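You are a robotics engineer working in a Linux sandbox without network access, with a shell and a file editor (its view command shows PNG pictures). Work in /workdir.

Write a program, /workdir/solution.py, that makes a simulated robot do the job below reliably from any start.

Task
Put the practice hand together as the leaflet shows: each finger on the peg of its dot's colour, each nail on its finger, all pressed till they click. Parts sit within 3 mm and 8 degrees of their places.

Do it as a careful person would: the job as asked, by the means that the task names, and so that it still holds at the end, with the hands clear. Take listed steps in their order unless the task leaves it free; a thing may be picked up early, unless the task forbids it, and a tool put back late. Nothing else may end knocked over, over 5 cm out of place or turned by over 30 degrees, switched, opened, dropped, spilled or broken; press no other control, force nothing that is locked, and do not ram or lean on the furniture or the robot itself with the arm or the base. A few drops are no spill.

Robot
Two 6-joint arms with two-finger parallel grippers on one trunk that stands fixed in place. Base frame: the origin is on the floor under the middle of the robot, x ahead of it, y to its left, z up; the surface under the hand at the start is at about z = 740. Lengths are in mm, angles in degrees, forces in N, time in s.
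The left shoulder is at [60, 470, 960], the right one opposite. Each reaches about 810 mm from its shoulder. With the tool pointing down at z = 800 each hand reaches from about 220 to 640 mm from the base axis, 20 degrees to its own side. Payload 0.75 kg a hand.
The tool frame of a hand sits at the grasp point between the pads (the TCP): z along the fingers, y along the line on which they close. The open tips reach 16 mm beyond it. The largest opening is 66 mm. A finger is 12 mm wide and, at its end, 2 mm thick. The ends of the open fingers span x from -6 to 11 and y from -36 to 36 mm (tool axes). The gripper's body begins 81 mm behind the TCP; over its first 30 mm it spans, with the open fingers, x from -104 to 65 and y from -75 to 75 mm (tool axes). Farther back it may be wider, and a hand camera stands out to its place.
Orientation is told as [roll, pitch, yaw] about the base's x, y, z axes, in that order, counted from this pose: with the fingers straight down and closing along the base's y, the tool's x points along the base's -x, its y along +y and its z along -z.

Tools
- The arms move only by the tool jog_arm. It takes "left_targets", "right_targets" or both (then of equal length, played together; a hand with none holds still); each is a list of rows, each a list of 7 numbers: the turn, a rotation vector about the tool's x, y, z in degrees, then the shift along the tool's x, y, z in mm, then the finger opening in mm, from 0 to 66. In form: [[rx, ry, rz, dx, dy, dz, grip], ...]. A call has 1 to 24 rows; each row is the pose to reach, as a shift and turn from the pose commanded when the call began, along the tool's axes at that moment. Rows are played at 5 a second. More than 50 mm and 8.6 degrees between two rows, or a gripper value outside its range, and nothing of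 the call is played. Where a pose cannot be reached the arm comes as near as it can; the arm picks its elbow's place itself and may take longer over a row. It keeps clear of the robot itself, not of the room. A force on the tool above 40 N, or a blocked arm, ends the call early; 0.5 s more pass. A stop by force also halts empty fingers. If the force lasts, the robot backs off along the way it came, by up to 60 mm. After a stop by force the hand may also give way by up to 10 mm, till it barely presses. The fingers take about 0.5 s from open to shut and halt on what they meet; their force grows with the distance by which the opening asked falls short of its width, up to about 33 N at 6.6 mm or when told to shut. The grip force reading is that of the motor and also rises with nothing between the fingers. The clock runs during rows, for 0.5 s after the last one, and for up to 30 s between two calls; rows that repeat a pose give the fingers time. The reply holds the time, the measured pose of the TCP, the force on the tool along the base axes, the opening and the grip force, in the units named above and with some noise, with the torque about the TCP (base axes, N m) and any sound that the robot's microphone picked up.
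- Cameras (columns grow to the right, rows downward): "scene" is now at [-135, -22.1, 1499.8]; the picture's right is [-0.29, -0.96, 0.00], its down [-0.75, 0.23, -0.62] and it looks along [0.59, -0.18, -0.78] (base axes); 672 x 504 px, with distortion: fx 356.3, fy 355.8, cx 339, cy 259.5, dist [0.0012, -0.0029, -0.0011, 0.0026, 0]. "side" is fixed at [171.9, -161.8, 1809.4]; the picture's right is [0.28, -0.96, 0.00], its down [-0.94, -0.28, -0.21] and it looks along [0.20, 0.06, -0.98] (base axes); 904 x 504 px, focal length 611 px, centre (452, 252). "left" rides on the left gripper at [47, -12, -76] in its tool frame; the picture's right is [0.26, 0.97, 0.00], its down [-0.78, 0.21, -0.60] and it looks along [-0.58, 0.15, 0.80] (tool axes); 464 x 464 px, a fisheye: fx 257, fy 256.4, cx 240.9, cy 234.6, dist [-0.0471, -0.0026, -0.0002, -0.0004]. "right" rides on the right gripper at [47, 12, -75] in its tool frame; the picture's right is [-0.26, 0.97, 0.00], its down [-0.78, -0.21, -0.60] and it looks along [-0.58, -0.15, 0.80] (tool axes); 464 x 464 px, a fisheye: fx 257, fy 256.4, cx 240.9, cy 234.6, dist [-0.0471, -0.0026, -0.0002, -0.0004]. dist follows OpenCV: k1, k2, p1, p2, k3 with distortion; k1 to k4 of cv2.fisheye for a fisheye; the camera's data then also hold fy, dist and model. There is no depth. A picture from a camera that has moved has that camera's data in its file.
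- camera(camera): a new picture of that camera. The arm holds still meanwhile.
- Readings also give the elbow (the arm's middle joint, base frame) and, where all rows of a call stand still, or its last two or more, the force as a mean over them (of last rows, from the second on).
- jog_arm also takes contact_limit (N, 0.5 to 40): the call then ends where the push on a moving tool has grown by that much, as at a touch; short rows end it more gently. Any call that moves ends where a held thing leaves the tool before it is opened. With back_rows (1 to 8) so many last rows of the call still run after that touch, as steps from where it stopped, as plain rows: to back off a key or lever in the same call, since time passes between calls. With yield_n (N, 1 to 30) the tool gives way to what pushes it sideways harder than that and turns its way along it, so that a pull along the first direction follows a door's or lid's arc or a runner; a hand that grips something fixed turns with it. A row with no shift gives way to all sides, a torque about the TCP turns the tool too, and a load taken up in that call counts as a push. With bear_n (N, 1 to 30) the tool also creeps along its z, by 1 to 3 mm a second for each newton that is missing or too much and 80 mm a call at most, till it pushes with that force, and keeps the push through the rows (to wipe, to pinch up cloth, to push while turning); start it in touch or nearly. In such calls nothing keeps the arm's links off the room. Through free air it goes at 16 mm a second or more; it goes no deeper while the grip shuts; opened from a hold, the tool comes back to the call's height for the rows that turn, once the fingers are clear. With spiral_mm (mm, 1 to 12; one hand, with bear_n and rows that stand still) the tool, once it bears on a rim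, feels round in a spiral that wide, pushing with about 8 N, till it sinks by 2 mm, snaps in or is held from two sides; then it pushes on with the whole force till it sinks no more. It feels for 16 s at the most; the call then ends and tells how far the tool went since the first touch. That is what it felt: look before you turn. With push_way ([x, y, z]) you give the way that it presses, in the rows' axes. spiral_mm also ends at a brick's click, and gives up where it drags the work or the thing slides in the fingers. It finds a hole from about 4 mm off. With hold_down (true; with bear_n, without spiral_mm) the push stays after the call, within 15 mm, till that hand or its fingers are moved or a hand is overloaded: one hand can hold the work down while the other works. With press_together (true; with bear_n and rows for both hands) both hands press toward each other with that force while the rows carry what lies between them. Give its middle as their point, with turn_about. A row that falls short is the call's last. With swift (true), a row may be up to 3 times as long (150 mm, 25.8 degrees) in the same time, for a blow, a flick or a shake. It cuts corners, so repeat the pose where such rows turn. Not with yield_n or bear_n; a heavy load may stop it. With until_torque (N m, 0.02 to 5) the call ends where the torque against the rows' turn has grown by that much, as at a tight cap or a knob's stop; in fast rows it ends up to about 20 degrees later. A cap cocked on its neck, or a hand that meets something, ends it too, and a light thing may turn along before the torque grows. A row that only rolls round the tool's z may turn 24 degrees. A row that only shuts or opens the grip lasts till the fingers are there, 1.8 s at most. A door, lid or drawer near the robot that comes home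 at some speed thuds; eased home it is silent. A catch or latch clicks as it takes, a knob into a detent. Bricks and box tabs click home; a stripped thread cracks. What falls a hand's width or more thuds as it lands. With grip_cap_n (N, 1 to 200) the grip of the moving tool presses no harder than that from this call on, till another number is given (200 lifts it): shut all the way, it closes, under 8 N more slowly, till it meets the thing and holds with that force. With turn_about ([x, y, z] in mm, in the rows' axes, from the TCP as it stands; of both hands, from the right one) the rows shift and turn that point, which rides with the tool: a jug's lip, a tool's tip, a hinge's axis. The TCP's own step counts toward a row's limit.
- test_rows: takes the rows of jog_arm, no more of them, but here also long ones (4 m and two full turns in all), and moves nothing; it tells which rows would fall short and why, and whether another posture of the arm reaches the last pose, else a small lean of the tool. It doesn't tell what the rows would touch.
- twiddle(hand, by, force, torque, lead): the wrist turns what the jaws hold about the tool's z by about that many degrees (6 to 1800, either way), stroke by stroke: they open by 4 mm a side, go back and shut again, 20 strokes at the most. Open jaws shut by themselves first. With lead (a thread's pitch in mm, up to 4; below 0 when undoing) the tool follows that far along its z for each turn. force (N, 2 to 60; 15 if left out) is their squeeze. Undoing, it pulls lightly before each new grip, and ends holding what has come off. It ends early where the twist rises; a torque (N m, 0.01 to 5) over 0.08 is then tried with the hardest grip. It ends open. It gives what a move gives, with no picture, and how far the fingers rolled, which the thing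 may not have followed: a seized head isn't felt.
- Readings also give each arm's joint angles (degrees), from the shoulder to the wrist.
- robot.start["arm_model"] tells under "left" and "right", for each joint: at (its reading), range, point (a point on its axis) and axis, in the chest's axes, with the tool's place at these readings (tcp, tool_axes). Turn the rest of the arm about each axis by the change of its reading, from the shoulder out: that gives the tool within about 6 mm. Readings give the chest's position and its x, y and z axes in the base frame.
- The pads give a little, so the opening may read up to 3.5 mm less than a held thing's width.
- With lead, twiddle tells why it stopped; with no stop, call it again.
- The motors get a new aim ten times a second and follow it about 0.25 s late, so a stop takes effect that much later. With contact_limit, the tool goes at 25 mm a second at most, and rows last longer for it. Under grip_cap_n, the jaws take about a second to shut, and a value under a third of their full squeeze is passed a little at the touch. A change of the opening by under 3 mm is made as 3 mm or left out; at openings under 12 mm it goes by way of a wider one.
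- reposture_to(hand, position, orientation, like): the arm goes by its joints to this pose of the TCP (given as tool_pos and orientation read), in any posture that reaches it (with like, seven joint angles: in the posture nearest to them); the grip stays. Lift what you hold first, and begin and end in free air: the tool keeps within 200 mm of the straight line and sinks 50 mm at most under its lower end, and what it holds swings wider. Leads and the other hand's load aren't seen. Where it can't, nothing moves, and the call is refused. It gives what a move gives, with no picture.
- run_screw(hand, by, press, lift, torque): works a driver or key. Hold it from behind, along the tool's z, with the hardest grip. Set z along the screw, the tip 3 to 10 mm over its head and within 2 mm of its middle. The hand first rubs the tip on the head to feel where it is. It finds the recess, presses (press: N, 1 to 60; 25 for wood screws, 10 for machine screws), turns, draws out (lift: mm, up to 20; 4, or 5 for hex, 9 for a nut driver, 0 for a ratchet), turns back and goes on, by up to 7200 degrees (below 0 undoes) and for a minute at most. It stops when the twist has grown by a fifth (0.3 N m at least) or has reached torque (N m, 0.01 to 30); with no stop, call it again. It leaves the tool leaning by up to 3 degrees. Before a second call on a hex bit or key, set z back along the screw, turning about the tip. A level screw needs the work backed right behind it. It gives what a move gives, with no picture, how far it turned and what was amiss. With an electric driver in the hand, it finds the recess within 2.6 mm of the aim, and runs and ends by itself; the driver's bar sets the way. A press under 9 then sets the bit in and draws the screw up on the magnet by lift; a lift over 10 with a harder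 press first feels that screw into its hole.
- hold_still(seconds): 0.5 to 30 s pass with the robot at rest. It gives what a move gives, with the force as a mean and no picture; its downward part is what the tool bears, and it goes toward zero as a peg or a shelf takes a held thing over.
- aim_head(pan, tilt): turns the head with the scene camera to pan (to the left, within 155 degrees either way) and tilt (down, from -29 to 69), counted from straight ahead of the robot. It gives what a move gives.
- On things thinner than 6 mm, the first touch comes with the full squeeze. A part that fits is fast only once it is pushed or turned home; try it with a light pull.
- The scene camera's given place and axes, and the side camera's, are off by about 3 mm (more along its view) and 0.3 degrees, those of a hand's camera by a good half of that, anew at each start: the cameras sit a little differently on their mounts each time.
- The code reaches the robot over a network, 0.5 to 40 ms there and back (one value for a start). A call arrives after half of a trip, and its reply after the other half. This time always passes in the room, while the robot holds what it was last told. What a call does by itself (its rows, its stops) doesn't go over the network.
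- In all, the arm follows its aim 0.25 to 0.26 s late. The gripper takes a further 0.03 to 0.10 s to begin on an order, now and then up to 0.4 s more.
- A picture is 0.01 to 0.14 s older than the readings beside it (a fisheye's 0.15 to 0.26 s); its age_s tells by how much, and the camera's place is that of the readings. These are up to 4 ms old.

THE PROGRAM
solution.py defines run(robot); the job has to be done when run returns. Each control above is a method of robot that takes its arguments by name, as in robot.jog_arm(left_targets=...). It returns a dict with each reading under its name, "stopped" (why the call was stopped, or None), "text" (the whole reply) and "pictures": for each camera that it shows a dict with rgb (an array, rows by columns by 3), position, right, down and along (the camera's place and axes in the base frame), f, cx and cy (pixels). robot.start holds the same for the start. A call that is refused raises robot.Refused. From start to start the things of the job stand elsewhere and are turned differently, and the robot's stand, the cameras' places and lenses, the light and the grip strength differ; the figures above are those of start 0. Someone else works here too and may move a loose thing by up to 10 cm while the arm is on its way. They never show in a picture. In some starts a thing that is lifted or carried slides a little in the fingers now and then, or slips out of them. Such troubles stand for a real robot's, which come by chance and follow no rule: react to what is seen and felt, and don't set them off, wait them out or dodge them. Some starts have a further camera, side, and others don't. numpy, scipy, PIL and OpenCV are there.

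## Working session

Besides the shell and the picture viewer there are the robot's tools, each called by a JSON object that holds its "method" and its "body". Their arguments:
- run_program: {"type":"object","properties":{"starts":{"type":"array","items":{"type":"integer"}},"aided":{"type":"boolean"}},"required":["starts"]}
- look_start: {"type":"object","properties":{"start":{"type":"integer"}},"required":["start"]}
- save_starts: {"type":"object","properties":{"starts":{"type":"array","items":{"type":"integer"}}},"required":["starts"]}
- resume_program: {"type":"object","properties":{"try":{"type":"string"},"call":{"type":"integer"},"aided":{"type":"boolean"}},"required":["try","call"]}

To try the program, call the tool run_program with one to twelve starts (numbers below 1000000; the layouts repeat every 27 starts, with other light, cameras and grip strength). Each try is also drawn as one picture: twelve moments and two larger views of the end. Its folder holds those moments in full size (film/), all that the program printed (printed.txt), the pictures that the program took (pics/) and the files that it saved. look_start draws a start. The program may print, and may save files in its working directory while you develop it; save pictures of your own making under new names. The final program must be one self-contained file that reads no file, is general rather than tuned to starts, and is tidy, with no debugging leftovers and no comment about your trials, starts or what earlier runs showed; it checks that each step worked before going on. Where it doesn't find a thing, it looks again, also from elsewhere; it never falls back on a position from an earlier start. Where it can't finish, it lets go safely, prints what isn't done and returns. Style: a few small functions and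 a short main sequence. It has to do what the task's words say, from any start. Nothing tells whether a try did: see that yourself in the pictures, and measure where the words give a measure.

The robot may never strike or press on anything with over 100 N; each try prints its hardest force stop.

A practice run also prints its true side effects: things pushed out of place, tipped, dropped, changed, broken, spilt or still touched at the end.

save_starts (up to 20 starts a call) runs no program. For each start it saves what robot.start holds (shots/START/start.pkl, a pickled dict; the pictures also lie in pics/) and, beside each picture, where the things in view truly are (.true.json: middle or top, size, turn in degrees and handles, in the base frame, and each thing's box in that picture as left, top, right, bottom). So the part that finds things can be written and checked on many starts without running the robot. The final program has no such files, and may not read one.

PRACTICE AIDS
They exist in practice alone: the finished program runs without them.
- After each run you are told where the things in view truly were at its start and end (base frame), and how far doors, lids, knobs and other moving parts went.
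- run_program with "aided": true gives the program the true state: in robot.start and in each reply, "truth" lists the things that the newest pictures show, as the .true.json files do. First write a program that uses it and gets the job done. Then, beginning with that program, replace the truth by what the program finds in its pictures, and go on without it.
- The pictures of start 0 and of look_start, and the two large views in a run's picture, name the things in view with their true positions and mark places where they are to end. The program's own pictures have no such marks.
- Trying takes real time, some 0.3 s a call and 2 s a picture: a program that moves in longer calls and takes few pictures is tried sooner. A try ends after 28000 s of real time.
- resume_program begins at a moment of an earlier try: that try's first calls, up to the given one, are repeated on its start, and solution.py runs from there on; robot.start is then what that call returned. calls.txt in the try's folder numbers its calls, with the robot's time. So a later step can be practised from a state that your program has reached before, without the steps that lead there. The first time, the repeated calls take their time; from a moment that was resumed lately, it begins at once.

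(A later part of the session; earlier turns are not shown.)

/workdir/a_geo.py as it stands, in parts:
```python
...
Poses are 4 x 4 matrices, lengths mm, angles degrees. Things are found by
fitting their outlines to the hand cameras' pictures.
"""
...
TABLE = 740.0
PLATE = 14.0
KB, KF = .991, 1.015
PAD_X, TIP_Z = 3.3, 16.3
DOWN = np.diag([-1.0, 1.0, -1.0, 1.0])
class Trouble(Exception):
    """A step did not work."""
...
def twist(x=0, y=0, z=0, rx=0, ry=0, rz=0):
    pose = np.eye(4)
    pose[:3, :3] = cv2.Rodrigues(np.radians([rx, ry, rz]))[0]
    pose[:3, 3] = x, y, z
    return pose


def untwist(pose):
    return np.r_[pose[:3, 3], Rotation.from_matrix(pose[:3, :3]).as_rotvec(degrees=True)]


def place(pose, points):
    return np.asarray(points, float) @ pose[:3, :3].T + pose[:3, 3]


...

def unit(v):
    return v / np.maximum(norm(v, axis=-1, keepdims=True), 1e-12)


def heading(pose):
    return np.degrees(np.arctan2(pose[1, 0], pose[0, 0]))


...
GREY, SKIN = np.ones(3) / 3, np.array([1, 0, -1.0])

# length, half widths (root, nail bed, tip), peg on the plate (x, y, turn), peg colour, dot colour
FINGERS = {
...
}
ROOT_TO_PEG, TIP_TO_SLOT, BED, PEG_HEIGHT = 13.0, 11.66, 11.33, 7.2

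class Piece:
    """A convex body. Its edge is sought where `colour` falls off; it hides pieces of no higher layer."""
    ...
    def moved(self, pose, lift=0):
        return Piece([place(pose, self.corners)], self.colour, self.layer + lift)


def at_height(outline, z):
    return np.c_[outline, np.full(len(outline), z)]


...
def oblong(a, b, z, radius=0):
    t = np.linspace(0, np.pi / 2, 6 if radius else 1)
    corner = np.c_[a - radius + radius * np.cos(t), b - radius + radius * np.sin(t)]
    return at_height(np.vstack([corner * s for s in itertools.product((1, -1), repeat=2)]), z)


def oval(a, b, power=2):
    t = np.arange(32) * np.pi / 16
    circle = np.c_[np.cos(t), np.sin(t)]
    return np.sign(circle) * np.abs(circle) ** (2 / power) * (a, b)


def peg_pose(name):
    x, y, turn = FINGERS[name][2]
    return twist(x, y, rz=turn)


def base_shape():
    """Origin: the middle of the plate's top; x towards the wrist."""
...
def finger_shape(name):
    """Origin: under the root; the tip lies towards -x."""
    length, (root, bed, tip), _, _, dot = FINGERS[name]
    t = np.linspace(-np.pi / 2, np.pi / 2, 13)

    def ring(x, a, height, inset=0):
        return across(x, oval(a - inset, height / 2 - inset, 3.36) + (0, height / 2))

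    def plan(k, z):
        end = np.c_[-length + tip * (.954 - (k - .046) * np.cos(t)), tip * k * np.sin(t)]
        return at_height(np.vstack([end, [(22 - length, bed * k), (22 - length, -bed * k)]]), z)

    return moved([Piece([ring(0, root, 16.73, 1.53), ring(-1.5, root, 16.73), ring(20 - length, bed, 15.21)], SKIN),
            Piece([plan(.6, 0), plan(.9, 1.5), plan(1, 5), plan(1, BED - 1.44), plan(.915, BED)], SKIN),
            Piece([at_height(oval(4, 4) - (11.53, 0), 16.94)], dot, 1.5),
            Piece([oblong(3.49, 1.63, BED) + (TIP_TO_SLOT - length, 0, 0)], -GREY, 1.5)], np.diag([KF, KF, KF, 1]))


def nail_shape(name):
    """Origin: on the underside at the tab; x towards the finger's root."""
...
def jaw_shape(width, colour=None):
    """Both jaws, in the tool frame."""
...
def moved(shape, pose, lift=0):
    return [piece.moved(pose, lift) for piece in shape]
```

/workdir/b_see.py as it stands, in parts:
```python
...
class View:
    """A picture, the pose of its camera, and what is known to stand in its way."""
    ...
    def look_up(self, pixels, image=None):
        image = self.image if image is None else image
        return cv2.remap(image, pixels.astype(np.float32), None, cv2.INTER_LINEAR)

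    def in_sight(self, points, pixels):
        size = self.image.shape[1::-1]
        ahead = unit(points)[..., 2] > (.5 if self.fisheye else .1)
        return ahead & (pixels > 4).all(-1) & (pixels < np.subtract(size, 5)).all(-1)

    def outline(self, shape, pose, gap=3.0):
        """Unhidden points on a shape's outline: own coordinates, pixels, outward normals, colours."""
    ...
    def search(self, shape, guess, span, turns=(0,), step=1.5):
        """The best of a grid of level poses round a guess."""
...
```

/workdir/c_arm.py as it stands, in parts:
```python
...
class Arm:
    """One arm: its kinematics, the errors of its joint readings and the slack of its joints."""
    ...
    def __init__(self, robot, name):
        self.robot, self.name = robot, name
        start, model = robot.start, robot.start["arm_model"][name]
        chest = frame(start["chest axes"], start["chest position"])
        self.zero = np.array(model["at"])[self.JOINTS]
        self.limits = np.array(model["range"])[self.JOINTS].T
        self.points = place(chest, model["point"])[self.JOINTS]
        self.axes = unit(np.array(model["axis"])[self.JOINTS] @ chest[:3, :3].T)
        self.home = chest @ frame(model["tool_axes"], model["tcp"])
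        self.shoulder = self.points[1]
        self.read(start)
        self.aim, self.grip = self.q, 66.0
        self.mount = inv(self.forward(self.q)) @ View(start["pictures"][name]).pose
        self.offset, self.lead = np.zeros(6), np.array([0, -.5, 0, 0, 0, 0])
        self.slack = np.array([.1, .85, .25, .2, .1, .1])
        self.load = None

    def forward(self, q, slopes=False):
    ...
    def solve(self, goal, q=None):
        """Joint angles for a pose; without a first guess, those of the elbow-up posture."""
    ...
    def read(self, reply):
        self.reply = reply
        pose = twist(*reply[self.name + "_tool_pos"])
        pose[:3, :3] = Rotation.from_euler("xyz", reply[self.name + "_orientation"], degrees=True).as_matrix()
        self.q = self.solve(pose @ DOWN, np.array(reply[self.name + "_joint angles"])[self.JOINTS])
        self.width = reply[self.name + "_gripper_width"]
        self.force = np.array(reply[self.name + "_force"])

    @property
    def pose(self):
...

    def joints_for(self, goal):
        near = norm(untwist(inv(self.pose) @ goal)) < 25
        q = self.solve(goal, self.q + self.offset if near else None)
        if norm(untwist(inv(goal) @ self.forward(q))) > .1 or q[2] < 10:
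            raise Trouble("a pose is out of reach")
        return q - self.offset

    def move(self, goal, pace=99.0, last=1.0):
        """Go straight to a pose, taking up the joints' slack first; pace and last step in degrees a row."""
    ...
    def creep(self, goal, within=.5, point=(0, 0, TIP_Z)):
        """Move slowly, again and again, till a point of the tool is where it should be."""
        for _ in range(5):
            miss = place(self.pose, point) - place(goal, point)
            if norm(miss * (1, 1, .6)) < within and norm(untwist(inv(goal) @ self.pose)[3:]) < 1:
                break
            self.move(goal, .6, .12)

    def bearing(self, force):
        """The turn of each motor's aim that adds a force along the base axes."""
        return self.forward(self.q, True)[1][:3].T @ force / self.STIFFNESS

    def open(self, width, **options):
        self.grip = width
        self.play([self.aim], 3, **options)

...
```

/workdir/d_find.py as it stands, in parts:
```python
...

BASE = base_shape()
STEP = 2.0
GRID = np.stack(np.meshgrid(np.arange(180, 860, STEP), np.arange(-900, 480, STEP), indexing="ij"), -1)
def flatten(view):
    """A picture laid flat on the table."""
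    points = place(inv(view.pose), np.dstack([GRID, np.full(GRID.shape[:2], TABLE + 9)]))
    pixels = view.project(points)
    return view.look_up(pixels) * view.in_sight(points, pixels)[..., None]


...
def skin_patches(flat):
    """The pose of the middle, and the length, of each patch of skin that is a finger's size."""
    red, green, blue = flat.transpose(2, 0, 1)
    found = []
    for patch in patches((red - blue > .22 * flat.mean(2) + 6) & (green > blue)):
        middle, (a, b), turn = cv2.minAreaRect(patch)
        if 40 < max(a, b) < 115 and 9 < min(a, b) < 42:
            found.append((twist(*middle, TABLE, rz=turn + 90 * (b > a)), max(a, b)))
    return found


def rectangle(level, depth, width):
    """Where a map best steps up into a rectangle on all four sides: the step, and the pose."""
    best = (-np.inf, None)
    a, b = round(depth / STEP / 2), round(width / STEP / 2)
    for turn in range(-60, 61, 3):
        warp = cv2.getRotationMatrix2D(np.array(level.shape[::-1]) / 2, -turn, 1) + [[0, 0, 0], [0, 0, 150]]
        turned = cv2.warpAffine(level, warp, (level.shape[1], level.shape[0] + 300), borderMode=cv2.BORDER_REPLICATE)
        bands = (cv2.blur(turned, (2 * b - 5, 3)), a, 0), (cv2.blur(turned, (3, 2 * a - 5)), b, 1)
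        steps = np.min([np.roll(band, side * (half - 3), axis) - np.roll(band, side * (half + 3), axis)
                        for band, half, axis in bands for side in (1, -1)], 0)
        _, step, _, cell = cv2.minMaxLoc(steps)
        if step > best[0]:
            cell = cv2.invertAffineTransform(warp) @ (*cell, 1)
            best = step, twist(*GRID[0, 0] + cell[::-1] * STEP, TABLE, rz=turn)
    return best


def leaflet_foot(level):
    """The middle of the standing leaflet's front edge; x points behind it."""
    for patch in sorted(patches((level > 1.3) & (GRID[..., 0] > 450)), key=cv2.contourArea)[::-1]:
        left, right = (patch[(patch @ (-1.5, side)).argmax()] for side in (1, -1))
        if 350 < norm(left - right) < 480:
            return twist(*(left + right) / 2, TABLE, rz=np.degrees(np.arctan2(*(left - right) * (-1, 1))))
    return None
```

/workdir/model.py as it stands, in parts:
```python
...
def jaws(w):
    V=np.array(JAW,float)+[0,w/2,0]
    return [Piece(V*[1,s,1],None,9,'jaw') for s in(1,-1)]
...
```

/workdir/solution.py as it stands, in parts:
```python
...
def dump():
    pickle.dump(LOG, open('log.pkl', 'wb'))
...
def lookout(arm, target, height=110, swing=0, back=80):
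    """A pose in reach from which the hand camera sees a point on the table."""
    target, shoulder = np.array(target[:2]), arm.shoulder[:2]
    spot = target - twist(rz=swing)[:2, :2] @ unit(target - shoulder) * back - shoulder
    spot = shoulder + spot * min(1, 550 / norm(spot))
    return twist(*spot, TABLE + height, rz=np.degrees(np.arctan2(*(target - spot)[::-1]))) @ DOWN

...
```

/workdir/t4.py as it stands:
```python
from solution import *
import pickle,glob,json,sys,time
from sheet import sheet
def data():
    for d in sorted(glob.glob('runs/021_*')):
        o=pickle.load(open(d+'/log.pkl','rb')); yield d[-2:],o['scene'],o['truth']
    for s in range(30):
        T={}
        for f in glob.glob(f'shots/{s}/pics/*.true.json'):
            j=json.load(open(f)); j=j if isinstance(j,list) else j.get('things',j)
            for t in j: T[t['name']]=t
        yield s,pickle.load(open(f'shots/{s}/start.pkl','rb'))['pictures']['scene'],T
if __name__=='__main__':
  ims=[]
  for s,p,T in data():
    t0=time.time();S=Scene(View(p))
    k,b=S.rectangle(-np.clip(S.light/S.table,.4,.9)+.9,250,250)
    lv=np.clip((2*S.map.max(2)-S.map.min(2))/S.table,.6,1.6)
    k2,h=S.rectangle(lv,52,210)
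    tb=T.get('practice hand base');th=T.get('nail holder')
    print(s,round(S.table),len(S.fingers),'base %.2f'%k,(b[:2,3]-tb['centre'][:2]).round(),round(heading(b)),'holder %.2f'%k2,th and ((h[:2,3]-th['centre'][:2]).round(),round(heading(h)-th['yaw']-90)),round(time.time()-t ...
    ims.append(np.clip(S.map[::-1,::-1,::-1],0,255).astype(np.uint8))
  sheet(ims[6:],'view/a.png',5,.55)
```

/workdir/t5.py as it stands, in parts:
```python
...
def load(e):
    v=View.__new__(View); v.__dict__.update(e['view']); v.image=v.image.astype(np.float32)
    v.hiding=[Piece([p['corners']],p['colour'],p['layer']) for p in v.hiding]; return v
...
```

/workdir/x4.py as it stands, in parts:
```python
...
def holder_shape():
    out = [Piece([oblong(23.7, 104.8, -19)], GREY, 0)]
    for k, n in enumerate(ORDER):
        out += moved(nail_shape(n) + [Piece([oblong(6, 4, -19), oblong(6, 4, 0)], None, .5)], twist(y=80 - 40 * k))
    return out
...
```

```bash
cd /workdir; mkdir -p old/v1; cp a_geo.py b_see.py c_arm.py d_find.py dev.py old/v1/; grep -h heard runs/02[0]*/printed.txt runs/018*/printed.txt | head -5; python3 - <<'E'
s=open('a_geo.py').read()
a=s.index('# length, half widths'); b=s.index('ROOT_TO_PEG, TIP')
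s=s[:a]+'''# each of red, green and blue over their mean
COLOURS = {"white": (1.03, 1, .97), "yellow": (1.55, 1.22, .22), "green": (.62, 1.53, .85), "blue": (.5, .85, 1.65),
           "orange": (1.85, .82, .33), "pink": (1.35, .7, .95), "red": (1.88, .51, .61), "teal": (.39, 1.28, 1.33),
           "purple": (.95, .5, 1.55), "skin": (1.3, .95, .74), "shade": (1.51, .92, .57)}
# length, half widths (root, nail bed, tip), peg on the plate (x, y, turn), peg colour, dot colour
FINGERS = {
    "thumb": (62, (9.99, 9.19, 8.78), (23.85, 68.17, -58), GREY, (-.7, 0, 1), "white"),
    "index": (76, (8.72, 7.92, 7.32), (-30.32, 29.60, -20), (.5, .5, -1), (0, .7, -1), "yellow"),
    "middle": (88, (8.75, 7.98, 7.40), (-36.04, 2.61, -4), (-.7, 1, -.3), (-1, .6, 0), "green"),
    "ring": (82, (8.64, 7.95, 7.34), (-34.15, -24.92, 12), (-1, 0, 1), (-1, 0, .7), "blue"),
    "little": (66, (7.67, 7.02, 6.24), (-24.62, -50.84, 28), (1, -.4, -.6), (.7, -.6, -.6), "orange"),
}
# its finger, half width, colour
NAILS = {
    "white": ("middle", 8.04, 2 * GREY),
    "pink": ("index", 7.99, (1, -1, 0)),
    "red": ("thumb", 9.39, (1, -.7, -.5)),
    "teal": ("little", 6.78, (-1, .5, .5)),
    "purple": ("ring", 7.66, (.2, -1, .7)),
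}
'''+s[b:]
s=s.replace('_, _, dot = FINGERS[name]','_, _, dot, _ = FINGERS[name]')
s=s.replace('''def unit(v):''','''def level(pose):
    return twist(*pose[:3, 3], rz=heading(pose))


def unit(v):''')
s+='''def holder_shape(slot, name):
    """The strip with its posts, and one nail on it. Origin: on the middle post."""
    post = Piece([oblong(6, 4, -19), oblong(6, 4, 0)], None, .5)
    others = [Piece([nail_shape("red")[0].corners]).moved(other) for other in POSTS if other is not slot]
    return ([Piece([oblong(23.7, 104.8, -19)], GREY, 0)] + [post.moved(pose) for pose in POSTS] + others
            + moved(nail_shape(name), slot))


def seat_on_base(name):
    if name in NAILS:
        finger = NAILS[name][0]
        return seat_on_base(finger) @ twist((TIP_TO_SLOT - FINGERS[finger][0]) * KF + .6, 0, BED * KF - .2)
    peg = peg_pose(name)
    peg[:3, 3] *= KB
    return peg @ twist(14.3, .1, 1.6)


BASE = base_shape()
SHAPES = {**{name: finger_shape(name) for name in FINGERS}, **{name: nail_shape(name) for name in NAILS}}
SEATS = {name: seat_on_base(name) for name in SHAPES}
POSTS = [twist(y=y) for y in range(-80, 81, 40)]


'''
open('a_geo.py','w').write(s)

s=open('b_see.py').read()
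s=s.replace('''    def in_sight(self''','''    def colours(self, point):
        """How far the colour at a point is from each of those that are known."""
        rgb = np.median(self.look_up(self.pixels(point + at_height(oval(1.5, 1.5), 0))[None])[0], 0) + 1
        return {name: norm(rgb / rgb.mean() - colour) for name, colour in COLOURS.items()}

    def shows(self, colour, point):
        distances = self.colours(point)
        return min(distances, key=distances.get) == colour

    def in_sight(self''')
open('b_see.py','w').write(s)

s=open('d_find.py').read()
s=s.replace('BASE = base_shape()\n','').replace('if 40 < max(a, b) < 115','if 22 < max(a, b) < 115')
s=s.replace('def rectangle(level,','def rectangle(light,').replace('np.array(level.shape','np.array(light.shape').replace('warpAffine(level, warp, (level.shape[1], level.shape[0]','warpAffine(light, warp, (light.shape[1], light.shape[0]').replace('def leaflet_foot(level)','def leaflet_foot(light)').replace('(level > 1.3)','(light > 1.3)')
open('d_find.py','w').write(s)

s=open('c_arm.py').read()
s=s.replace('''        self.read(start)
        self.aim, self.grip = self.q, 66.0
''','''        self.clicks = 0
        self.read(start)
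        self.aim, self.grip = self.q, 66.0
''')
s=s.replace('''        self.load = None
''','''        self.hold, self.calibrated = None, False
''')
s=s.replace('''        self.force = np.array(reply[self.name + "_force"])
''','''        self.force = np.array(reply[self.name + "_force"])
        self.clicks += "snap" in reply["text"]
''')
s=s.replace('''    def joints_for(self, goal):
        near = norm(untwist(inv(self.pose) @ goal)) < 25
        q = self.solve(goal, self.q + self.offset if near else None)
        if norm(untwist(inv(goal) @ self.forward(q))) > .1 or q[2] < 10:
            raise Trouble("a pose is out of reach")
        return q - self.offset
''','''    def stretch(self, pose):
        return norm(place(pose, (0, 0, -200)) - self.shoulder)

    def reaches(self, pose, stretch=585):
        """Whether a pose lies comfortably inside the arm's range."""
        if not 200 < self.stretch(pose) < stretch:
            return False
        q = self.solve(pose)
        return (norm(untwist(inv(pose) @ self.forward(q))) < .1 and q[4] > 20 and abs(q[3]) < 70
                and (q > self.limits[0] + 15).all() and (q < self.limits[1] - 15).all())

    def drawn_in(self, pose):
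        """A pose, brought nearer to the shoulder if it is out of reach."""
        out = place(pose, (0, 0, -200)) - self.shoulder
        excess = max(0, norm(out[:2]) - np.sqrt(585 ** 2 - out[2] ** 2))
        return twist(*-unit(out[:2]) * excess) @ pose

    def joints_for(self, goal):
        near = norm(untwist(inv(self.pose) @ goal)[3:]) < 20 and norm(self.pose[:3, 3] - goal[:3, 3]) < 100
        q = self.solve(goal, self.q + self.offset if near else None)
        if norm(untwist(inv(goal) @ self.forward(q))) > .1 or q[2] < 8:
            raise Trouble("a pose is out of reach")
        return q - self.offset
''')
s=s.replace('''    def open(self, width''','''    def press(self, most):
        """Push straight down, harder and harder, till something clicks."""
        start, clicks = self.aim, self.clicks
        for force in np.arange(5, most + 1, 5):
            steady = self.play([start + self.bearing((0, 0, less - force)) for less in (2.5, 0)], 2)
            if self.clicks > clicks or not steady:
                break
        self.play([self.q + self.lead], 2)

    def open(self, width''')
open('c_arm.py','w').write(s)
E
cat > e_bench.py <<'E'
# --------------------------------------------------------------- the bench

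CRUISE = TABLE + 85
PLATFORM = (twist(0, 0, 700), (188, 700, 139))
GRIPPER = np.array([(x, side * y, z) for side in (1, -1) for x, y, z in
                    [(-104, 45, -85), (-40, 75, -85), (40, 75, -85), (65, 45, -85), (60, 24, -66), (-104, 45, -150)]])


class Bench:
    """The two arms, and what is known of the things on the table."""

    def __init__(self, robot):
        self.robot = robot
        self.right, self.left = Arm(robot, "right"), Arm(robot, "left")
        self.base = self.holder = self.leaflet = self.overview = None
        self.loose, self.last_seen, self.mounted, self.surveys = [], {}, [], 0
        for arm in (self.right, self.left):
            view = arm.look()
            view.hiding = []
            tool, share = view.fit(jaw_shape(arm.width, -GREY), arm.pose, (2, 2, 2, .1, .1, .1), (14, 10, 6, 3, 2))
            if share > .5:
                arm.mount = inv(tool) @ view.pose

    def survey(self):
        """Find everything roughly with the head's camera, the arms out of its way."""
        self.park(self.left)
        self.park(self.right)
        for pan, tilt in ((-15, 52), (-30, 46), (0, 58)):
            self.robot.aim_head(pan=pan, tilt=tilt)
            view = self.overview = View(self.robot.camera(camera="scene")["pictures"]["scene"])
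            flat = flatten(view)
            flat /= np.median(flat[30:210, 200:550].mean(2))
            self.leaflet = leaflet_foot(flat.mean(2))
            flat[self.depth_behind_leaflet(GRID) > 0] = 1
            self.loose = skin_patches(flat * 100)
            step, pose = rectangle(np.clip(2 * flat.max(2) - flat.min(2), .6, 1.6), 52, 210)
            self.holder = pose @ twist(z=29) if step > .12 else None
            pose = rectangle(-np.clip(flat.mean(2), .4, .9), 250, 250)[1]
            view.hiding = self.mounted_shapes(pose @ twist(z=PLATE))
            pose, share = view.fit(BASE, pose @ twist(z=PLATE), (6, 6, .1, .1, .1, 3), (3, 2, 2))
            if share > .6:
                self.base = level(pose)
                return
        raise Trouble("the hand's base is not to be seen")

    def depth_behind_leaflet(self, points):
        if self.leaflet is None:
            return np.full(points.shape[:-1], -np.inf)
        local = (points[..., :2] - self.leaflet[:2, 3]) @ self.leaflet[:2, :2]
        return np.where(np.abs(local[..., 1]) < 300 + local[..., 0].clip(0), local[..., 0], -np.inf)

    def mounted_shapes(self, base, but=None):
        return [piece for name in self.mounted if name != but for piece in moved(SHAPES[name], base @ SEATS[name], 1)]

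    def free(self, points, but=None, margin=0):
        """Whether these points keep out of everything but the finger that lies at a given pose."""
        boxes = [PLATFORM, (self.base, (130, 130, 4)), (self.base @ twist(50, 8), (82, 70, 46))]
        boxes += [(self.base @ SEATS[name] @ twist(-FINGERS[name][0] / 2), (50, 14, 26))
                  for name in self.mounted if name in FINGERS]
        boxes += [(middle, (length / 2 + 4, 15, 22)) for middle, length in self.loose
                  if but is None or norm(middle[:2, 3] - but[:2, 3]) > 30]
        if self.holder is not None:
            boxes.append((self.holder, (32, 112, 29)))
        if self.leaflet is not None:
            boxes.append((self.leaflet @ twist(ry=20) @ twist(90, 0, 130), (104, 226, 170)))
        return points[:, 2].min() > TABLE and not any(
            (np.abs(place(inv(pose), points)) < np.add(half, (margin, margin, 0))).all(1).any() for pose, half in boxes)

    def fits(self, tool, opening, but=None, margin=0):
        """Whether the gripper has room at a pose."""
        points = np.vstack([piece.corners for piece in jaw_shape(opening)] + [GRIPPER])
        body = place(tool, GRIPPER)
        return body[:, 2].min() > TABLE + 10 and self.free(place(tool, points), but, margin)

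    def aloft(self, arm, pose):
        """A pose near this one where the hand has room to turn, whatever it holds."""
        pose = twist(z=max(0, CRUISE - pose[2, 3])) @ pose
        if pose[2, 3] < 900:
            pose[0, 3] = max(pose[0, 3], 262)
        depth = self.depth_behind_leaflet(pose[:3, 3])
        if depth > -80:
            pose[:3, 3] -= self.leaflet[:3, 0] * (depth + 80)
        return arm.drawn_in(pose)

    def travel(self, arm, goal):
        for pose in (self.aloft(arm, arm.pose), self.aloft(arm, goal), goal):
            if norm(untwist(inv(arm.pose) @ pose)) > 4:
                arm.move(pose)

    def park(self, arm):
        spot = twist(230, arm.shoulder[1] * 1.55, 1040) @ DOWN
        if norm(arm.pose[:3, 3] - spot[:3, 3]) > 40:
            self.travel(arm, spot)

    def use(self, arm):
        """Get an arm ready for work, the other one out of its way."""
        self.park(self.left if arm is self.right else self.right)
        if not arm.calibrated:
            self.calibrate(arm)
        return arm

    def lookout(self, arm, target, height=120, swing=0, back=80):
        """A pose in reach from which the hand camera sees a point on the table."""
        spot = target[:2] - twist(rz=swing)[:2, :2] @ unit(target[:2] - arm.shoulder[:2]) * back
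        spot = self.aloft(arm, twist(*spot, TABLE + height) @ DOWN)[:3, 3]
        return twist(*spot, rz=np.degrees(np.arctan2(*(target[:2] - spot[:2])[::-1]))) @ DOWN

    def calibrate(self, arm):
        """Find the errors of an arm's joint readings by looking at the base from several sides."""
        seen, prior = [], np.r_[np.zeros(6), self.base[:2, 3], heading(self.base)]

        def base_of(x):
            return twist(*x[6:8], TABLE + PLATE, rz=x[8])

        def misfit(x):
            misses = [untwist(inv(base_of(x)) @ arm.forward(q + x[:6]) @ arm.mount @ base) for q, base in seen]
            return np.r_[(x - prior) / (1, 1, 1, 4, 4, 4, 4, 4, 1), np.ravel(misses / np.repeat([.5, .15], 3))]

        x = prior
        for height, swing, lean in ((130, -25, twist()), (90, 15, twist(rz=15)), (90, -80, twist(rz=-15)),
                                    (90, -25, twist(ry=12))):
            self.travel(arm, arm.drawn_in(self.lookout(arm, self.base[:3, 3], height, swing, 65) @ lean))
            view = arm.look()
            view.hiding += self.mounted_shapes(base_of(x))
            guess = view.search(BASE, base_of(x), 12 if seen else 39, (-8, -4, 0, 4, 8), 3)
            found, share = view.fit(BASE, guess, (10, 10, 10, 4, 4, 6), (14, 10, 8, 5, 3, 2, 2))
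            if share < .65:
                raise Trouble("the base is not where it was")
            seen.append((arm.q, inv(view.pose) @ found))
            best = least_squares(misfit, x, loss="soft_l1")
            x = best.x
            arm.offset = x[:6]
        if np.abs(best.fun[9:]).max() > 8:
            raise Trouble("the views of the base do not agree")
        arm.calibrated, self.base = True, base_of(x)


E
cat > f_job.py <<'E'
# ---------------------------------------------------------- taking the parts

def grip_at(along, height, turn=0, pitch=0, roll=0):
    """The tool's pose in a part's frame, the tips of the jaws at a given place."""
    return twist(along, 0, height, rz=turn) @ twist(ry=pitch) @ twist(rx=roll) @ twist(PAD_X, 0, TIP_Z) @ DOWN


FINGER_GRIP, NAIL_GRIP = grip_at(-15, 3), grip_at(-1, -1.5)


def middle_of(name, pose):
    return pose @ twist(-FINGERS[name][0] / 2)


def has_dot(view, name, pose):
    return view.shows(FINGERS[name][5], place(pose, (-11.7, 0, 17.1)))


def locate_finger(bench, name):
    """Look at the loose fingers from close by, the likeliest first, till the right dot shows."""
    length = FINGERS[name][0]

    def unlikeliness(patch):
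        known = name in bench.last_seen and norm(patch[0][:2, 3] - bench.last_seen[name][:2, 3]) < 30
        return -1 if known else abs(patch[1] - length - 5)

    for spot, _ in sorted(bench.loose, key=unlikeliness):
        arm = bench.use(bench.right if norm(spot[:2, 3] - bench.right.shoulder[:2]) < 680 else bench.left)
        arm.grip = 66
        bench.travel(arm, bench.lookout(arm, spot[:3, 3]))
        view = arm.look()
        for (middle, _), turn in itertools.product(skin_patches(flatten(view)), (0, 180)):
            if norm(middle[:2, 3] - spot[:2, 3]) < 120:
                guess = middle @ twist(rz=turn) @ twist(length / 2)
                pose, share = view.fit(SHAPES[name], guess, (6, 6, 2, .3, .3, 8), (8, 6, 4, 2, 2))
                if share > .7 and has_dot(view, name, pose):
                    bench.last_seen[name] = middle_of(name, pose)
                    return level(pose)
    raise Trouble("the %s finger is not to be seen" % name)


def take_hold(arm, pose, grip, widths):
    """Go down the last bit, shut the jaws on a part and lift it gently."""
    arm.creep(pose @ grip, .7)
    arm.open(0)
    if not widths[0] < arm.width < widths[1]:
        raise Trouble("the jaws missed the part")
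    arm.hold, start = inv(arm.pose) @ pose, arm.pose
    for height in (4, 9, 16):
        arm.move(twist(z=height) @ start, .4, .2)


def pick_finger(bench, arm, name, pose, grip, opening):
    arm.grip = opening
    bench.travel(arm, arm.drawn_in(pose @ grip @ twist(z=-45)))
    for back in (35, 18):
        arm.move(pose @ grip @ twist(z=-back), last=.3)
        view = arm.look()
        pose, share = view.fit(SHAPES[name], view.search(SHAPES[name], pose, 6, (-4, 0, 4)), (5, 5, 3, .3, .3, 5))
        if share < .6:
            raise Trouble("the %s finger is not where it was" % name)
        pose = level(pose)
    take_hold(arm, pose, grip, (10, 23))


def ready_for_fitting(bench, pose, but, stretch=585, margin=0):
    """Whether the right hand can take a finger that lies so by its root, from straight above."""
    tool = pose @ FINGER_GRIP
    return (bench.right.stretch(tool) < stretch and bench.fits(tool, 30, but, margin)
            and bench.right.reaches(tool, stretch))


def plan_relay(bench, name, pose):
    """An arm, its grip on an awkward finger before and after shutting, its opening and a better spot."""
    length, here = FINGERS[name][0], middle_of(name, pose)
    body = at_height(np.array(list(itertools.product(np.linspace(0, -length, 6), (-9, 9)))), 5)
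    spots = [twist(x, y, TABLE, rz=turn) for x in range(260, 540, 30) for y in range(-210, 130, 30)
             for turn in range(-120, 150, 30)]
    spots = [spot for spot in spots if bench.right.stretch(spot @ FINGER_GRIP) < 565
             and bench.free(place(spot, body), here, 18) and bench.fits(spot @ FINGER_GRIP, 30, here, 12)]
    spots.sort(key=lambda spot: norm(untwist(inv(pose) @ spot) * (1, 1, 0, 0, 0, .5)))
    ways = itertools.product((length * -.45, -15, 22 - length), (0, 180), (0, 15, -15, 30, -30, -42),
                             (0, 8, -8, 16, -16), (0, 15, -15, 30, -30))
    for along, turn, pitch, roll, skew in sorted(ways, key=lambda w: abs(w[2]) / 25 + abs(w[3]) / 8 + abs(w[4]) / 15
                                                 + abs(w[0] / length + .45) * 2):
        opening = 30 + abs(skew) / 4
        height = 3 + (5 * abs(pitch) + 13 * abs(roll)) / 60
        grip, shut = grip_at(along, height, turn + skew, pitch, roll), grip_at(along, height, turn, pitch, roll)
        for arm in (bench.right, bench.left):
            if arm.stretch(pose @ grip) < 585 and bench.fits(pose @ grip, opening, here) and arm.reaches(pose @ grip):
                for spot in spots:
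                    if (arm.stretch(spot @ shut) < 580 and bench.fits(spot @ shut, opening, here, 6)
                            and arm.reaches(spot @ shut) and bench.right.reaches(spot @ FINGER_GRIP)):
                        return arm, grip, shut, opening, spot
    raise Trouble("the %s finger lies out of reach" % name)


def relay(bench, name, pose):
    """Lay a finger down where the right hand can take it well."""
    arm, grip, shut, opening, spot = plan_relay(bench, name, pose)
    pick_finger(bench, bench.use(arm), name, pose, grip, opening)
    bench.travel(arm, twist(z=25) @ spot @ shut)
    arm.move(twist(z=6) @ spot @ shut, last=.3)
    arm.move(spot @ shut, .3, .15)
    arm.hold = None
    arm.open(30)
    arm.move(arm.pose @ twist(z=-30), 1, .5)
    bench.last_seen[name] = middle_of(name, spot)


def fetch_finger(bench, name):
    for _ in range(3):
        pose = locate_finger(bench, name)
        if ready_for_fitting(bench, pose, middle_of(name, pose)):
            return pick_finger(bench, bench.use(bench.right), name, pose, FINGER_GRIP, 30)
        relay(bench, name, pose)
        bench.survey()
    raise Trouble("the %s finger does not come to lie well" % name)


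def fetch_nail(bench, name):
    if bench.holder is None:
        raise Trouble("the nail holder is not to be seen")
    arm, top = bench.use(bench.right), (-6, 0, 4)
    post = min(POSTS, key=lambda post: bench.overview.colours(place(bench.holder @ post, top))[name])
    shape, holder = holder_shape(post, name), bench.holder
    arm.grip = 28
    bench.travel(arm, arm.drawn_in(twist(z=45) @ holder @ post @ NAIL_GRIP))
    for height, span in ((35, 16), (18, 0), (9, 0)):
        arm.move(twist(z=height) @ holder @ post @ NAIL_GRIP, last=.3)
        view = arm.look()
        holder = view.search(shape, holder, span, (-4, 0, 4), 2) if span else holder
        holder, share = view.fit(shape, holder, (5, 5, 4, .3, .3, 3))
        if share < .6 or not view.shows(name, place(holder @ post, top)):
            raise Trouble("the %s nail is not where it was" % name)
        holder = level(holder)
    take_hold(arm, view.fit(SHAPES[name], holder @ post, (1, 1, .3, .3, .3, 2))[0], NAIL_GRIP, (8, 22))


# --------------------------------------------------------- fitting the parts

def find_seat(bench, view, name, span=0):
    """Where a part belongs, from a close view of the hand."""
    hiding, base = view.hiding, bench.base
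    view.hiding = hiding + bench.mounted_shapes(base)
    if span:
        base = view.fit(BASE, view.search(BASE, base, span, (-3, 0, 3), 2), (5, 5, 4, .3, .3, 3), (8, 6, 4, 3))[0]
        view.hiding = hiding + bench.mounted_shapes(base)
    base, share = view.fit(BASE, level(base), (2, 2, 2, .2, .2, .6))
    if share < .6:
        raise Trouble("the base is not where it was")
    bench.base, seat = base, base @ SEATS[name]
    if name in NAILS:
        finger = NAILS[name][0]
        view.hiding = hiding + bench.mounted_shapes(base, finger)
        pose, share = view.fit(SHAPES[finger], base @ SEATS[finger], (1, 1, .3, .1, .1, .5))
        if share < .6:
            raise Trouble("the %s finger is not on its peg" % finger)
        seat = pose @ inv(SEATS[finger]) @ SEATS[name]
    view.hiding = hiding
    return seat


def find_in_hand(arm, view, name):
    """Correct where the part is in the jaws, and note that it blocks the view."""
    pose, share = view.fit(SHAPES[name], arm.pose @ arm.hold, (3, .7, 1.5, 1.5, 3, 1), (10, 6, 4, 3, 2, 2))
    if share < .55:
        raise Trouble("the part is not where it was in the jaws")
    arm.hold = inv(arm.pose) @ pose
    view.hiding += moved(SHAPES[name], pose, 3)


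def lower_into_place(bench, name):
    arm, seat = bench.right, bench.base @ SEATS[name]
    heights = (24, 9, 6.5, 6.5, 6.5) if name in FINGERS else (26, 12, 9, 9, 9)
    bench.travel(arm, arm.drawn_in(twist(z=45) @ seat @ inv(arm.hold)))
    for count, height in enumerate(heights):
        arm.creep(twist(z=height) @ seat @ inv(arm.hold), .4 if count else 3)
        view = arm.look()
        find_in_hand(arm, view, name)
        seat = find_seat(bench, view, name, 0 if count else 14)
        miss = untwist(inv(seat) @ arm.pose @ arm.hold)
        if count >= 2 and norm(miss[:2]) < .8 and abs(miss[5]) < .8:
            break
    for height in (5, 3, 1):
        arm.move(twist(z=height) @ seat @ inv(arm.hold), .3, .15)
    return seat


def let_go(arm, name):
    arm.hold = None
    arm.open(arm.width + 6)
    arm.move(twist(z=24 if name in FINGERS else 14) @ arm.pose, .6, .3)


def press_home(arm, name, seat):
    """Press on a part with the tips of the shut jaws."""
    tool = seat @ (grip_at(-13, 17) if name in FINGERS else grip_at(-1, 4))
    arm.open(0)
    arm.creep(twist(z=3) @ tool, .8)
    arm.move(tool, .3, .15)
    arm.press(40)
    arm.move(twist(z=12) @ arm.pose, .6, .3)


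def check_in_place(bench, name):
    arm = bench.right
    arm.grip = 50
    arm.move(arm.drawn_in(bench.base @ SEATS[name] @ grip_at(-25, 40)))
    view = arm.look()
    hiding = view.hiding
    view.hiding = hiding + moved(SHAPES[name], bench.base @ SEATS[name], 2)
    seat = find_seat(bench, view, name, 4)
    view.hiding = hiding + bench.mounted_shapes(bench.base, NAILS[name][0] if name in NAILS else None)
    pose, share = view.fit(SHAPES[name], seat, (2, 2, 1, 1, 1, 3))
    miss = untwist(inv(seat) @ pose)
    return share > .55 and norm(miss[:3]) < 2.5 and norm(miss[3:]) < 6


def assemble(bench, name):
    arm = bench.right
    for _ in range(2):
        try:
            bench.survey()
            if arm.hold is None:
                (fetch_finger if name in FINGERS else fetch_nail)(bench, name)
            clicks = arm.clicks
            seat = lower_into_place(bench, name)
            if name in FINGERS and arm.clicks == clicks:
                arm.press(35)
            let_go(arm, name)
            if arm.clicks == clicks:
                press_home(arm, name, seat)
            if check_in_place(bench, name) and arm.clicks > clicks:
                bench.mounted.append(name)
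                return True
            return False
        except Trouble as trouble:
            print("%s: %s" % (name, trouble))
            for each in (bench.right, bench.left):
                each.move(each.drawn_in(twist(z=30) @ each.pose), 1, .5)
    return False


def run(robot):
    bench = Bench(robot)
    for name in SHAPES:
        if not assemble(bench, name):
            print("not done:", name)
            break
    bench.park(bench.right)
E
cat > dev.py <<'E'


import pickle, time, sys, traceback
np.set_printoptions(precision=2, suppress=True, linewidth=200)
LOG = []; STATE = dict(bench=None, calls=0, t0=time.time())
def overlay(view, items, s=2):
    im = cv2.resize(np.clip(view.image, 0, 255).astype(np.uint8)[..., ::-1], None, fx=s, fy=s, interpolation=cv2.INTER_CUBIC)
    for pixels in items:
        for u in pixels:
            cv2.circle(im, tuple(int(v) for v in ((u + .5) * s - .5) * 16), 12, (0, 255, 255), -1, cv2.LINE_AA, 4)
    return np.ascontiguousarray(im[::-1, ::-1]) if view.fisheye else im
def log(*a):
    print(*a, file=STATE['file']); STATE['file'].flush()
def shape_name(shape):
    return 'base' if shape is BASE else next((n for n, s in SHAPES.items() if s is shape), 'other')
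_fit = View.fit
def fit(self, shape, guess, doubt, reaches=(6, 4, 3, 2, 2)):
    pose, share = _fit(self, shape, guess, doubt, reaches)
    who = sys._getframe(1).f_code.co_name
    if not hasattr(self, 'number'):
        self.number = len(LOG); self.marks = []
        LOG.append(dict(tag=who, view={k: v for k, v in self.__dict__.items() if k not in ('hiding', 'marks', 'image')}, fits=[], mounted=list(STATE['bench'].mounted) if STATE['bench'] else [], tool=getattr(self, 'tool', None)))
        LOG[-1]['view']['image'] = self.image.astype(np.float16)
    e = LOG[self.number]
    e['fits'].append((who, shape_name(shape), guess, pose, share))
    px = self.outline(shape, pose)[1]
    if share > .3: self.marks.append(px)
    cv2.imwrite(f"ov_{self.number:03d}_{e['tag']}.jpg", overlay(self, self.marks))
    log(f'   [{self.number}] {who} {shape_name(shape)} {share:.2f} n{len(px)}', untwist(inv(guess) @ pose))
    return pose, share
View.fit = fit
_look = Arm.look
def look(self):
    v = _look(self); v.tool = (self.name, self.pose, self.width, self.q, self.offset, self.mount); return v
Arm.look = look
_play = Arm.play
def play(self, aims, rest=1, **o):
    ok = _play(self, aims, rest, **o)
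    who = sys._getframe(1).f_code.co_name
    extra = [l for l in self.reply['text'].split('\n') if not l.startswith(('left_', 'right_', 'chest', 'head', 'clock', 'right joints', 'left joints', 'stops so')) and l.strip() and 'picture' not in l]
    if who == 'press' or extra or not ok:
        rel = untwist(inv(STATE['seat']) @ self.pose @ self.hold) if self.hold is not None and 'seat' in STATE and who == 'press' else untwist(self.pose)[:3]
        log('      ', who, rel, 'F', self.force, 'w', self.width, self.reply['stopped'] or '', extra or '')
    return ok
Arm.play = play
def traced(f):
    def g(*a, **k):
        names = [x for x in a if isinstance(x, str)] + [x.name for x in a if isinstance(x, Arm)]
        b = STATE['bench']
        log(f.__name__, *names, 'call', STATE['calls'], 'clock', b and max(b.right.reply['clock'], b.left.reply['clock']), 'real', round(time.time() - STATE['t0']))
        if f.__name__ == 'assemble' and not STATE.get('resumed'): checkpoint(a[1])
        r = f(*a, **k)
        if f.__name__ == 'lower_into_place':
            STATE['seat'] = r; A = b.right; log('   lowered', untwist(inv(r) @ A.pose @ A.hold), 'F', A.force, 'hold', untwist(A.hold @ DOWN), 'stretch', round(A.stretch(A.pose)))
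        if f.__name__ == 'plan_relay': log('   plan', r[0].name, untwist(r[1] @ DOWN), r[3], untwist(r[4]))
        if f.__name__ == 'locate_finger': log('   at', untwist(r))
        if f.__name__ == 'take_hold': log('   width', a[0].width, 'off', untwist(a[0].hold @ a[2]))
        if f.__name__ == 'check_in_place':
            log('   ->', r, [(t['name'], t['centre'], t['yaw'], t['tilt']) for t in STATE.get('truth', []) if a[1] in t['name'] or 'base' in t['name']])
        return r
    g.__name__ = f.__name__
    return g
def checkpoint(name):
    b = STATE['bench']
    d = {k: v for k, v in b.__dict__.items() if k not in ('robot', 'right', 'left', 'overview')}
    arms = {n: {k: v for k, v in getattr(b, n).__dict__.items() if k not in ('robot', 'reply')} for n in ('right', 'left')}
    pickle.dump((d, arms, STATE['calls']), open(f'state_{name}.pkl', 'wb'))
def revive(robot, path):
    d, arms, STATE['calls'] = pickle.load(open(path, 'rb'))
    b = Bench.__new__(Bench); b.__dict__.update(d); b.robot = robot
    for n, s in arms.items():
        A = Arm.__new__(Arm); A.__dict__.update(s); A.robot = robot; A.reply = dict(clock=0); setattr(b, n, A)
    STATE['bench'] = b
    return b
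for _n in 'locate_finger take_hold pick_finger plan_relay relay fetch_finger fetch_nail lower_into_place let_go press_home check_in_place assemble'.split():
    if _n in globals(): globals()[_n] = traced(globals()[_n])
Bench.calibrate = traced(Bench.calibrate)
_init = Bench.__init__
def init(self, robot):
    _init(self, robot); STATE['bench'] = self
Bench.__init__ = init
class Counting:
    def __init__(self, robot): self._r = robot; self.start = robot.start; self.Refused = robot.Refused
    def __getattr__(self, k):
        f = getattr(self._r, k)
        def g(**kw):
            STATE['calls'] += 1; r = f(**kw)
            if r.get('truth'): STATE['truth'] = r['truth']
            return r
        return g
_run = run
def run(robot):
    STATE['file'] = open('log.txt', 'w')
    try:
        (main if 'main' in globals() else _run)(Counting(robot))
    except BaseException:
        log(traceback.format_exc()); raise
    finally:
        pickle.dump(LOG, open('log.pkl', 'wb'))
E
cat > build.sh <<'E'
#!/bin/bash
cat a_geo.py b_see.py c_arm.py d_find.py e_bench.py f_job.py "$@" > solution.py
python3 -c "import solution"
E
printf '\n\n' >> d_find.py; ./build.sh
cat > t7.py <<'E'
from solution import *
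import pickle,glob,json,time,sys
from t4 import data
np.set_printoptions(precision=0, suppress=True, linewidth=200)
class R: pass
st=pickle.load(open('shots/0/start.pkl','rb'))
r=R();r.start=st
def bench_for(p,T):
    b=Bench.__new__(Bench);b.right,b.left=Arm(r,'right'),Arm(r,'left');b.mounted=[]
    v=View(p);flat=flatten(v);flat/=np.median(flat[30:210,200:550].mean(2))
    b.base=twist(*T['practice hand base']['centre'][:2],754) if 'practice hand base' in T else rectangle(-np.clip(flat.mean(2), .4, .9), 250, 250)[1]@twist(z=14)
    b.holder=None
    l=T.get('practice hand leaflet')
    b.leaflet=twist(*l['centre'][:2],740,rz=l['yaw']+90)@twist(-96) if l else leaflet_foot(flat.mean(2))
    return b
if __name__=='__main__':
  for s,p,T in list(data())[6:33]:
    b=bench_for(p,T);F={}
    for n in FINGERS:
        t=[t for k,t in T.items() if n in k]
        if t: F[n]=twist(*t[0]['centre'][:2], TABLE, rz=t[0]['yaw'] + 90 + FINGERS[n][2][2]) @ twist(FINGERS[n][0] / 2)
    out=[]
    for n in list(F):
        b.loose=[(middle_of(m,f),FINGERS[m][0]+6) for m,f in F.items()]
        t0=time.time()
        if ready_for_fitting(b,F[n],middle_of(n,F[n])): out.append('direct')
        else:
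            try:
                arm,g,sh,o,spot=plan_relay(b,n,F[n]);e=Rotation.from_matrix((g@DOWN)[:3,:3]).as_euler('ZYX',degrees=True)
                out.append(f'{arm.name[0]}{e} d{norm(spot[:2,3]-F[n][:2,3]):.0f} t{time.time()-t0:.0f}')
            except Trouble: out.append(f'FAIL {n} {untwist(F[n])[[0,1,5]]}')
        del F[n];b.mounted.append(n)
    print(s,b.leaflet is not None,' | '.join(out),flush=True)
E
python3 t7.py
```

```text
12 [ 0.22  0.79  1.34 -0.12  0.23  0.05] [-2.1 -2.8 15.3] ['heard: snap']
30 [ 0.21  0.51 -0.18  0.43  0.43 -0.31] [ 1.  -0.3 28.8] ['heard: snap']
0 True l[0. 0. 0.] d185 t0 | l[0. 0. 0.] d28 t0 | l[0. 0. 0.] d72 t0 | l[ 0. 30.  0.] d123 t0 | l[180. -15.   0.] d216 t0
1 True l[180.   0.   0.] d106 t0 | r[180. -42.   0.] d122 t0 | l[0. 0. 0.] d218 t0 | l[ 0. 30.  0.] d172 t0 | l[ 0. 15.  0.] d30 t0
2 False l[165. -42. -16.] d288 t0 | l[0. 0. 0.] d249 t0 | l[0. 0. 0.] d137 t0 | l[  0. -15.   0.] d180 t0 | l[0. 0. 0.] d142 t0
3 False r[180.   0.   0.] d20 t0 | l[ 0.  0. 16.] d259 t0 | l[0. 0. 0.] d29 t0 | direct | r[ 0. 30.  0.] d82 t0
4 False l[0. 0. 0.] d103 t0 | l[0. 0. 0.] d326 t0 | r[ 0. 15.  0.] d39 t0 | l[0. 0. 0.] d83 t0 | r[180. -15.   0.] d34 t0
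5 True FAIL thumb [ 610.  -95. -111.] | l[0. 0. 0.] d142 t0 | r[ 0.  0. -8.] d42 t0 | l[0. 0. 0.] d79 t0 | direct
6 True l[0. 0. 0.] d83 t0 | direct | r[  0. -30.   0.] d162 t0 | r[  0. -30.  -8.] d84 t0 | direct
7 False direct | l[180.   0.   0.] d197 t0 | r[  0. -15.   0.] d61 t0 | l[180. -15.   0.] d250 t0 | l[0. 0. 0.] d261 t0
8 False r[  0. -30.   0.] d103 t0 | l[ 0. 15.  0.] d209 t0 | direct | l[0. 0. 0.] d157 t0 | l[0. 0. 0.] d25 t0
9 False l[0. 0. 0.] d136 t0 | l[0. 0. 0.] d322 t0 | l[180.   0.   0.] d122 t0 | l[0. 0. 0.] d180 t0 | l[0. 0. 0.] d41 t0
10 False r[0. 0. 8.] d29 t0 | FAIL index [600. 100.  79.] | l[0. 0. 0.] d104 t0 | r[  0. -15.   0.] d92 t0 | l[0. 0. 0.] d161 t0
11 True l[180.   0.   0.] d121 t0 | l[0. 0. 0.] d233 t0 | r[0. 0. 0.] d71 t0 | l[ 0. 15.  0.] d190 t0 | r[180. -30.   0.] d81 t0
12 True l[ 0. 15.  0.] d162 t0 | l[0. 0. 0.] d231 t0 | direct | l[180.   0.   0.] d109 t0 | l[0. 0. 0.] d26 t0
13 True r[ 0. 15.  0.] d36 t0 | l[0. 0. 8.] d141 t0 | r[ 0.  0. 16.] d36 t0 | l[0. 0. 0.] d158 t0 | l[0. 0. 0.] d109 t0
14 False l[0. 0. 0.] d90 t0 | l[0. 0. 0.] d291 t0 | r[ 0. 30.  0.] d85 t0 | l[0. 0. 0.] d20 t0 | direct
15 False l[0. 0. 0.] d172 t0 | l[0. 0. 0.] d44 t0 | l[ 0. 15.  0.] d82 t0 | r[  0.   0. -16.] d74 t0 | l[0. 0. 0.] d194 t0
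16 False direct | l[0. 0. 0.] d226 t0 | l[  0. -30.   0.] d162 t0 | l[0. 0. 0.] d64 t0 | direct
17 True FAIL thumb [548.  39.  90.] | l[0. 0. 0.] d250 t0 | direct | l[0. 0. 0.] d60 t0 | l[0. 0. 0.] d201 t0
18 True l[  0. -30.   0.] d203 t0 | l[0. 0. 0.] d34 t0 | direct | r[0. 0. 0.] d32 t0 | direct
19 True l[0. 0. 0.] d170 t0 | l[0. 0. 0.] d251 t0 | l[0. 0. 0.] d53 t0 | l[0. 0. 0.] d174 t0 | l[0. 0. 0.] d51 t0
20 True r[180.   0.   0.] d13 t0 | l[ 0. 15.  0.] d95 t0 | direct | direct | l[180.   0.   0.] d54 t0
21 False l[180.   0.   0.] d83 t0 | l[-30. -30. -16.] d221 t1 | r[ 0.  0. -8.] d37 t0 | l[0. 0. 0.] d303 t0 | l[0. 0. 0.] d180 t0
22 False l[0. 0. 0.] d88 t0 | l[ 0. 30.  0.] d285 t0 | r[  0. -15.   0.] d39 t0 | l[0. 0. 0.] d146 t0 | FAIL little [527.  -9. 175.]
23 False l[0. 0. 0.] d113 t0 | l[  0. -15.   0.] d108 t0 | direct | l[180.   0.   0.] d119 t0 | r[ 15.  15. -16.] d106 t0
24 True l[ 0. 15.  0.] d75 t0 | direct | direct | l[0. 0. 0.] d249 t0 | r[  0. -30.   0.] d103 t0
25 False l[0. 0. 0.] d85 t0 | l[0. 0. 0.] d203 t0 | r[180.   0.   0.] d11 t0 | r[180. -15.   0.] d22 t0 | r[ 0.  0. -8.] d13 t0
26 False l[0. 0. 0.] d6 t0 | l[0. 0. 0.] d208 t0 | l[0. 0. 0.] d56 t0 | l[0. 0. 0.] d306 t0 | l[  0. -30.   0.] d128 t0
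```

```bash
cd /workdir; cat > t8.py <<'E'
from t7 import *
import collections
D=list(data())
for s,n in [(5,'thumb'),(10,'index'),(17,'thumb'),(22,'little')]:
    _,p,T=D[6+s];b=bench_for(p,T);F={}
    for m in FINGERS:
        t=[t for k,t in T.items() if m in k]
        if t: F[m]=twist(*t[0]['centre'][:2], TABLE, rz=t[0]['yaw'] + 90 + FINGERS[m][2][2]) @ twist(FINGERS[m][0] / 2)
    for m in list(F):
        if m==n: break
        del F[m]
    b.loose=[(middle_of(m,f),FINGERS[m][0]+6) for m,f in F.items()];length=FINGERS[n][0];pose=F[n];here=middle_of(n,pose)
    print(s,n,untwist(here),untwist(b.base),b.leaflet is not None and untwist(b.leaflet),[untwist(m)[:2] for m,_ in b.loose])
    c=collections.Counter()
    for along, turn, pitch, roll, skew in itertools.product((length * -.45, -15, 22 - length), (0, 180), (0, 15, -15, 30, -30, -42),(0, 8, -8, 16, -16), (0, 15, -15, 30, -30)):
        g=pose@grip_at(along,3 + (5 * abs(pitch) + 13 * abs(roll)) / 60,turn+skew,pitch,roll)
        for arm in (b.right,b.left):
            if arm.stretch(g)<585: c[arm.name,turn,pitch,'fits' if b.fits(g,30+abs(skew)/4,here) else 'nofit','reach' if arm.reaches(g) else 'noreach']+=1
    print(c)
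for d in sorted(glob.glob('runs/023_*')):
    for e in pickle.load(open(d+'/log.pkl','rb')):
        if e['tag']=='scene':
            from t5 import load
            flat=flatten(load(e));flat/=np.median(flat[30:210,200:550].mean(2));l=leaflet_foot(flat.mean(2));t=e['truth']['practice hand leaflet']
            print(d,l is not None and untwist(inv(twist(*t['centre'][:2],740,rz=t['yaw']+90)@twist(-96))@l), np.percentile(flat.mean(2)[220:],(90,95,99))*100)
E
python3 t8.py
```

```text
5 thumb [ 621.  -66.  740.   -0.   -0. -111.] [ 470. -300.  754.    0.    0.    0.] [ 702. -387.  740.    0.    0.    4.] [array([621., -66.]), array([337., 158.]), array([516., -98.]), array([378.,  27.]), array([ 295., -124.])]
Counter({('right', 180, -42, 'fits', 'noreach'): 43, ('right', 0, 30, 'fits', 'noreach'): 19, ('right', 180, -30, 'fits', 'noreach'): 18, ('right', 0, 30, 'nofit', 'noreach'): 4})
10 index [593.  63. 740.   0.   0.  79.] [ 420. -300.  754.    0.    0.    0.] False [array([593.,  63.]), array([398.,  49.]), array([ 551., -126.]), array([415., 171.])]
Counter({('left', 180, -42, 'fits', 'noreach'): 21, ('left', 0, 30, 'fits', 'noreach'): 16, ('left', 180, -30, 'fits', 'noreach'): 16, ('left', 0, 15, 'fits', 'noreach'): 3, ('left', 180, -15, 'fits', 'noreach'): 1})
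17 thumb [548.   8. 740.   0.   0.  90.] [ 470. -200.  754.    0.    0.    0.] [630. -94. 740.   0.   0.  -5.] [array([548.,   8.]), array([479., 134.]), array([323., -17.]), array([335., 111.]), array([388., 242.])]
Counter({('left', 180, -42, 'fits', 'noreach'): 39, ('left', 0, 30, 'fits', 'noreach'): 30, ('right', 0, -42, 'fits', 'noreach'): 29, ('left', 180, -30, 'fits', 'noreach'): 27, ('right', 180, 30, 'nofit', 'noreach'): 17, ('right', 0, -30, 'fits', 'noreach'): 15, ('right', 0, -42, 'nofit', 'noreach'): 4, ('left', 0, 15, 'fits', 'noreach'): 3, ('right', 180, 30, 'fits', 'noreach'): 2, ('left', 180, -15, 'fits', 'noreach'): 1})
22 little [560. -12. 740.   0.   0. 175.] [ 520. -250.  754.    0.    0.    0.] False [array([560., -12.])]
Counter({('right', 180, -42, 'fits', 'noreach'): 36, ('left', 180, -42, 'fits', 'noreach'): 36, ('right', 0, 30, 'fits', 'noreach'): 25, ('right', 180, -30, 'fits', 'noreach'): 22, ('left', 0, 30, 'fits', 'noreach'): 19, ('left', 180, -30, 'fits', 'noreach'): 12, ('right', 0, 15, 'fits', 'noreach'): 1})
runs/023_start38 [ 1.  3.  0.  0.  0. -0.] [158. 168. 171.]Traceback (most recent call last):
  File "/workdir/t8.py", line 24, in <module>
    flat=flatten(load(e));flat/=np.median(flat[30:210,200:550].mean(2));l=leaflet_foot(flat.mean(2));t=e['truth']['practice hand leaflet']
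                                                                                                       ~~~~~~~~~~^^^^^^^^^^^^^^^^^^^^^^^^^
KeyError: 'practice hand leaflet'
```

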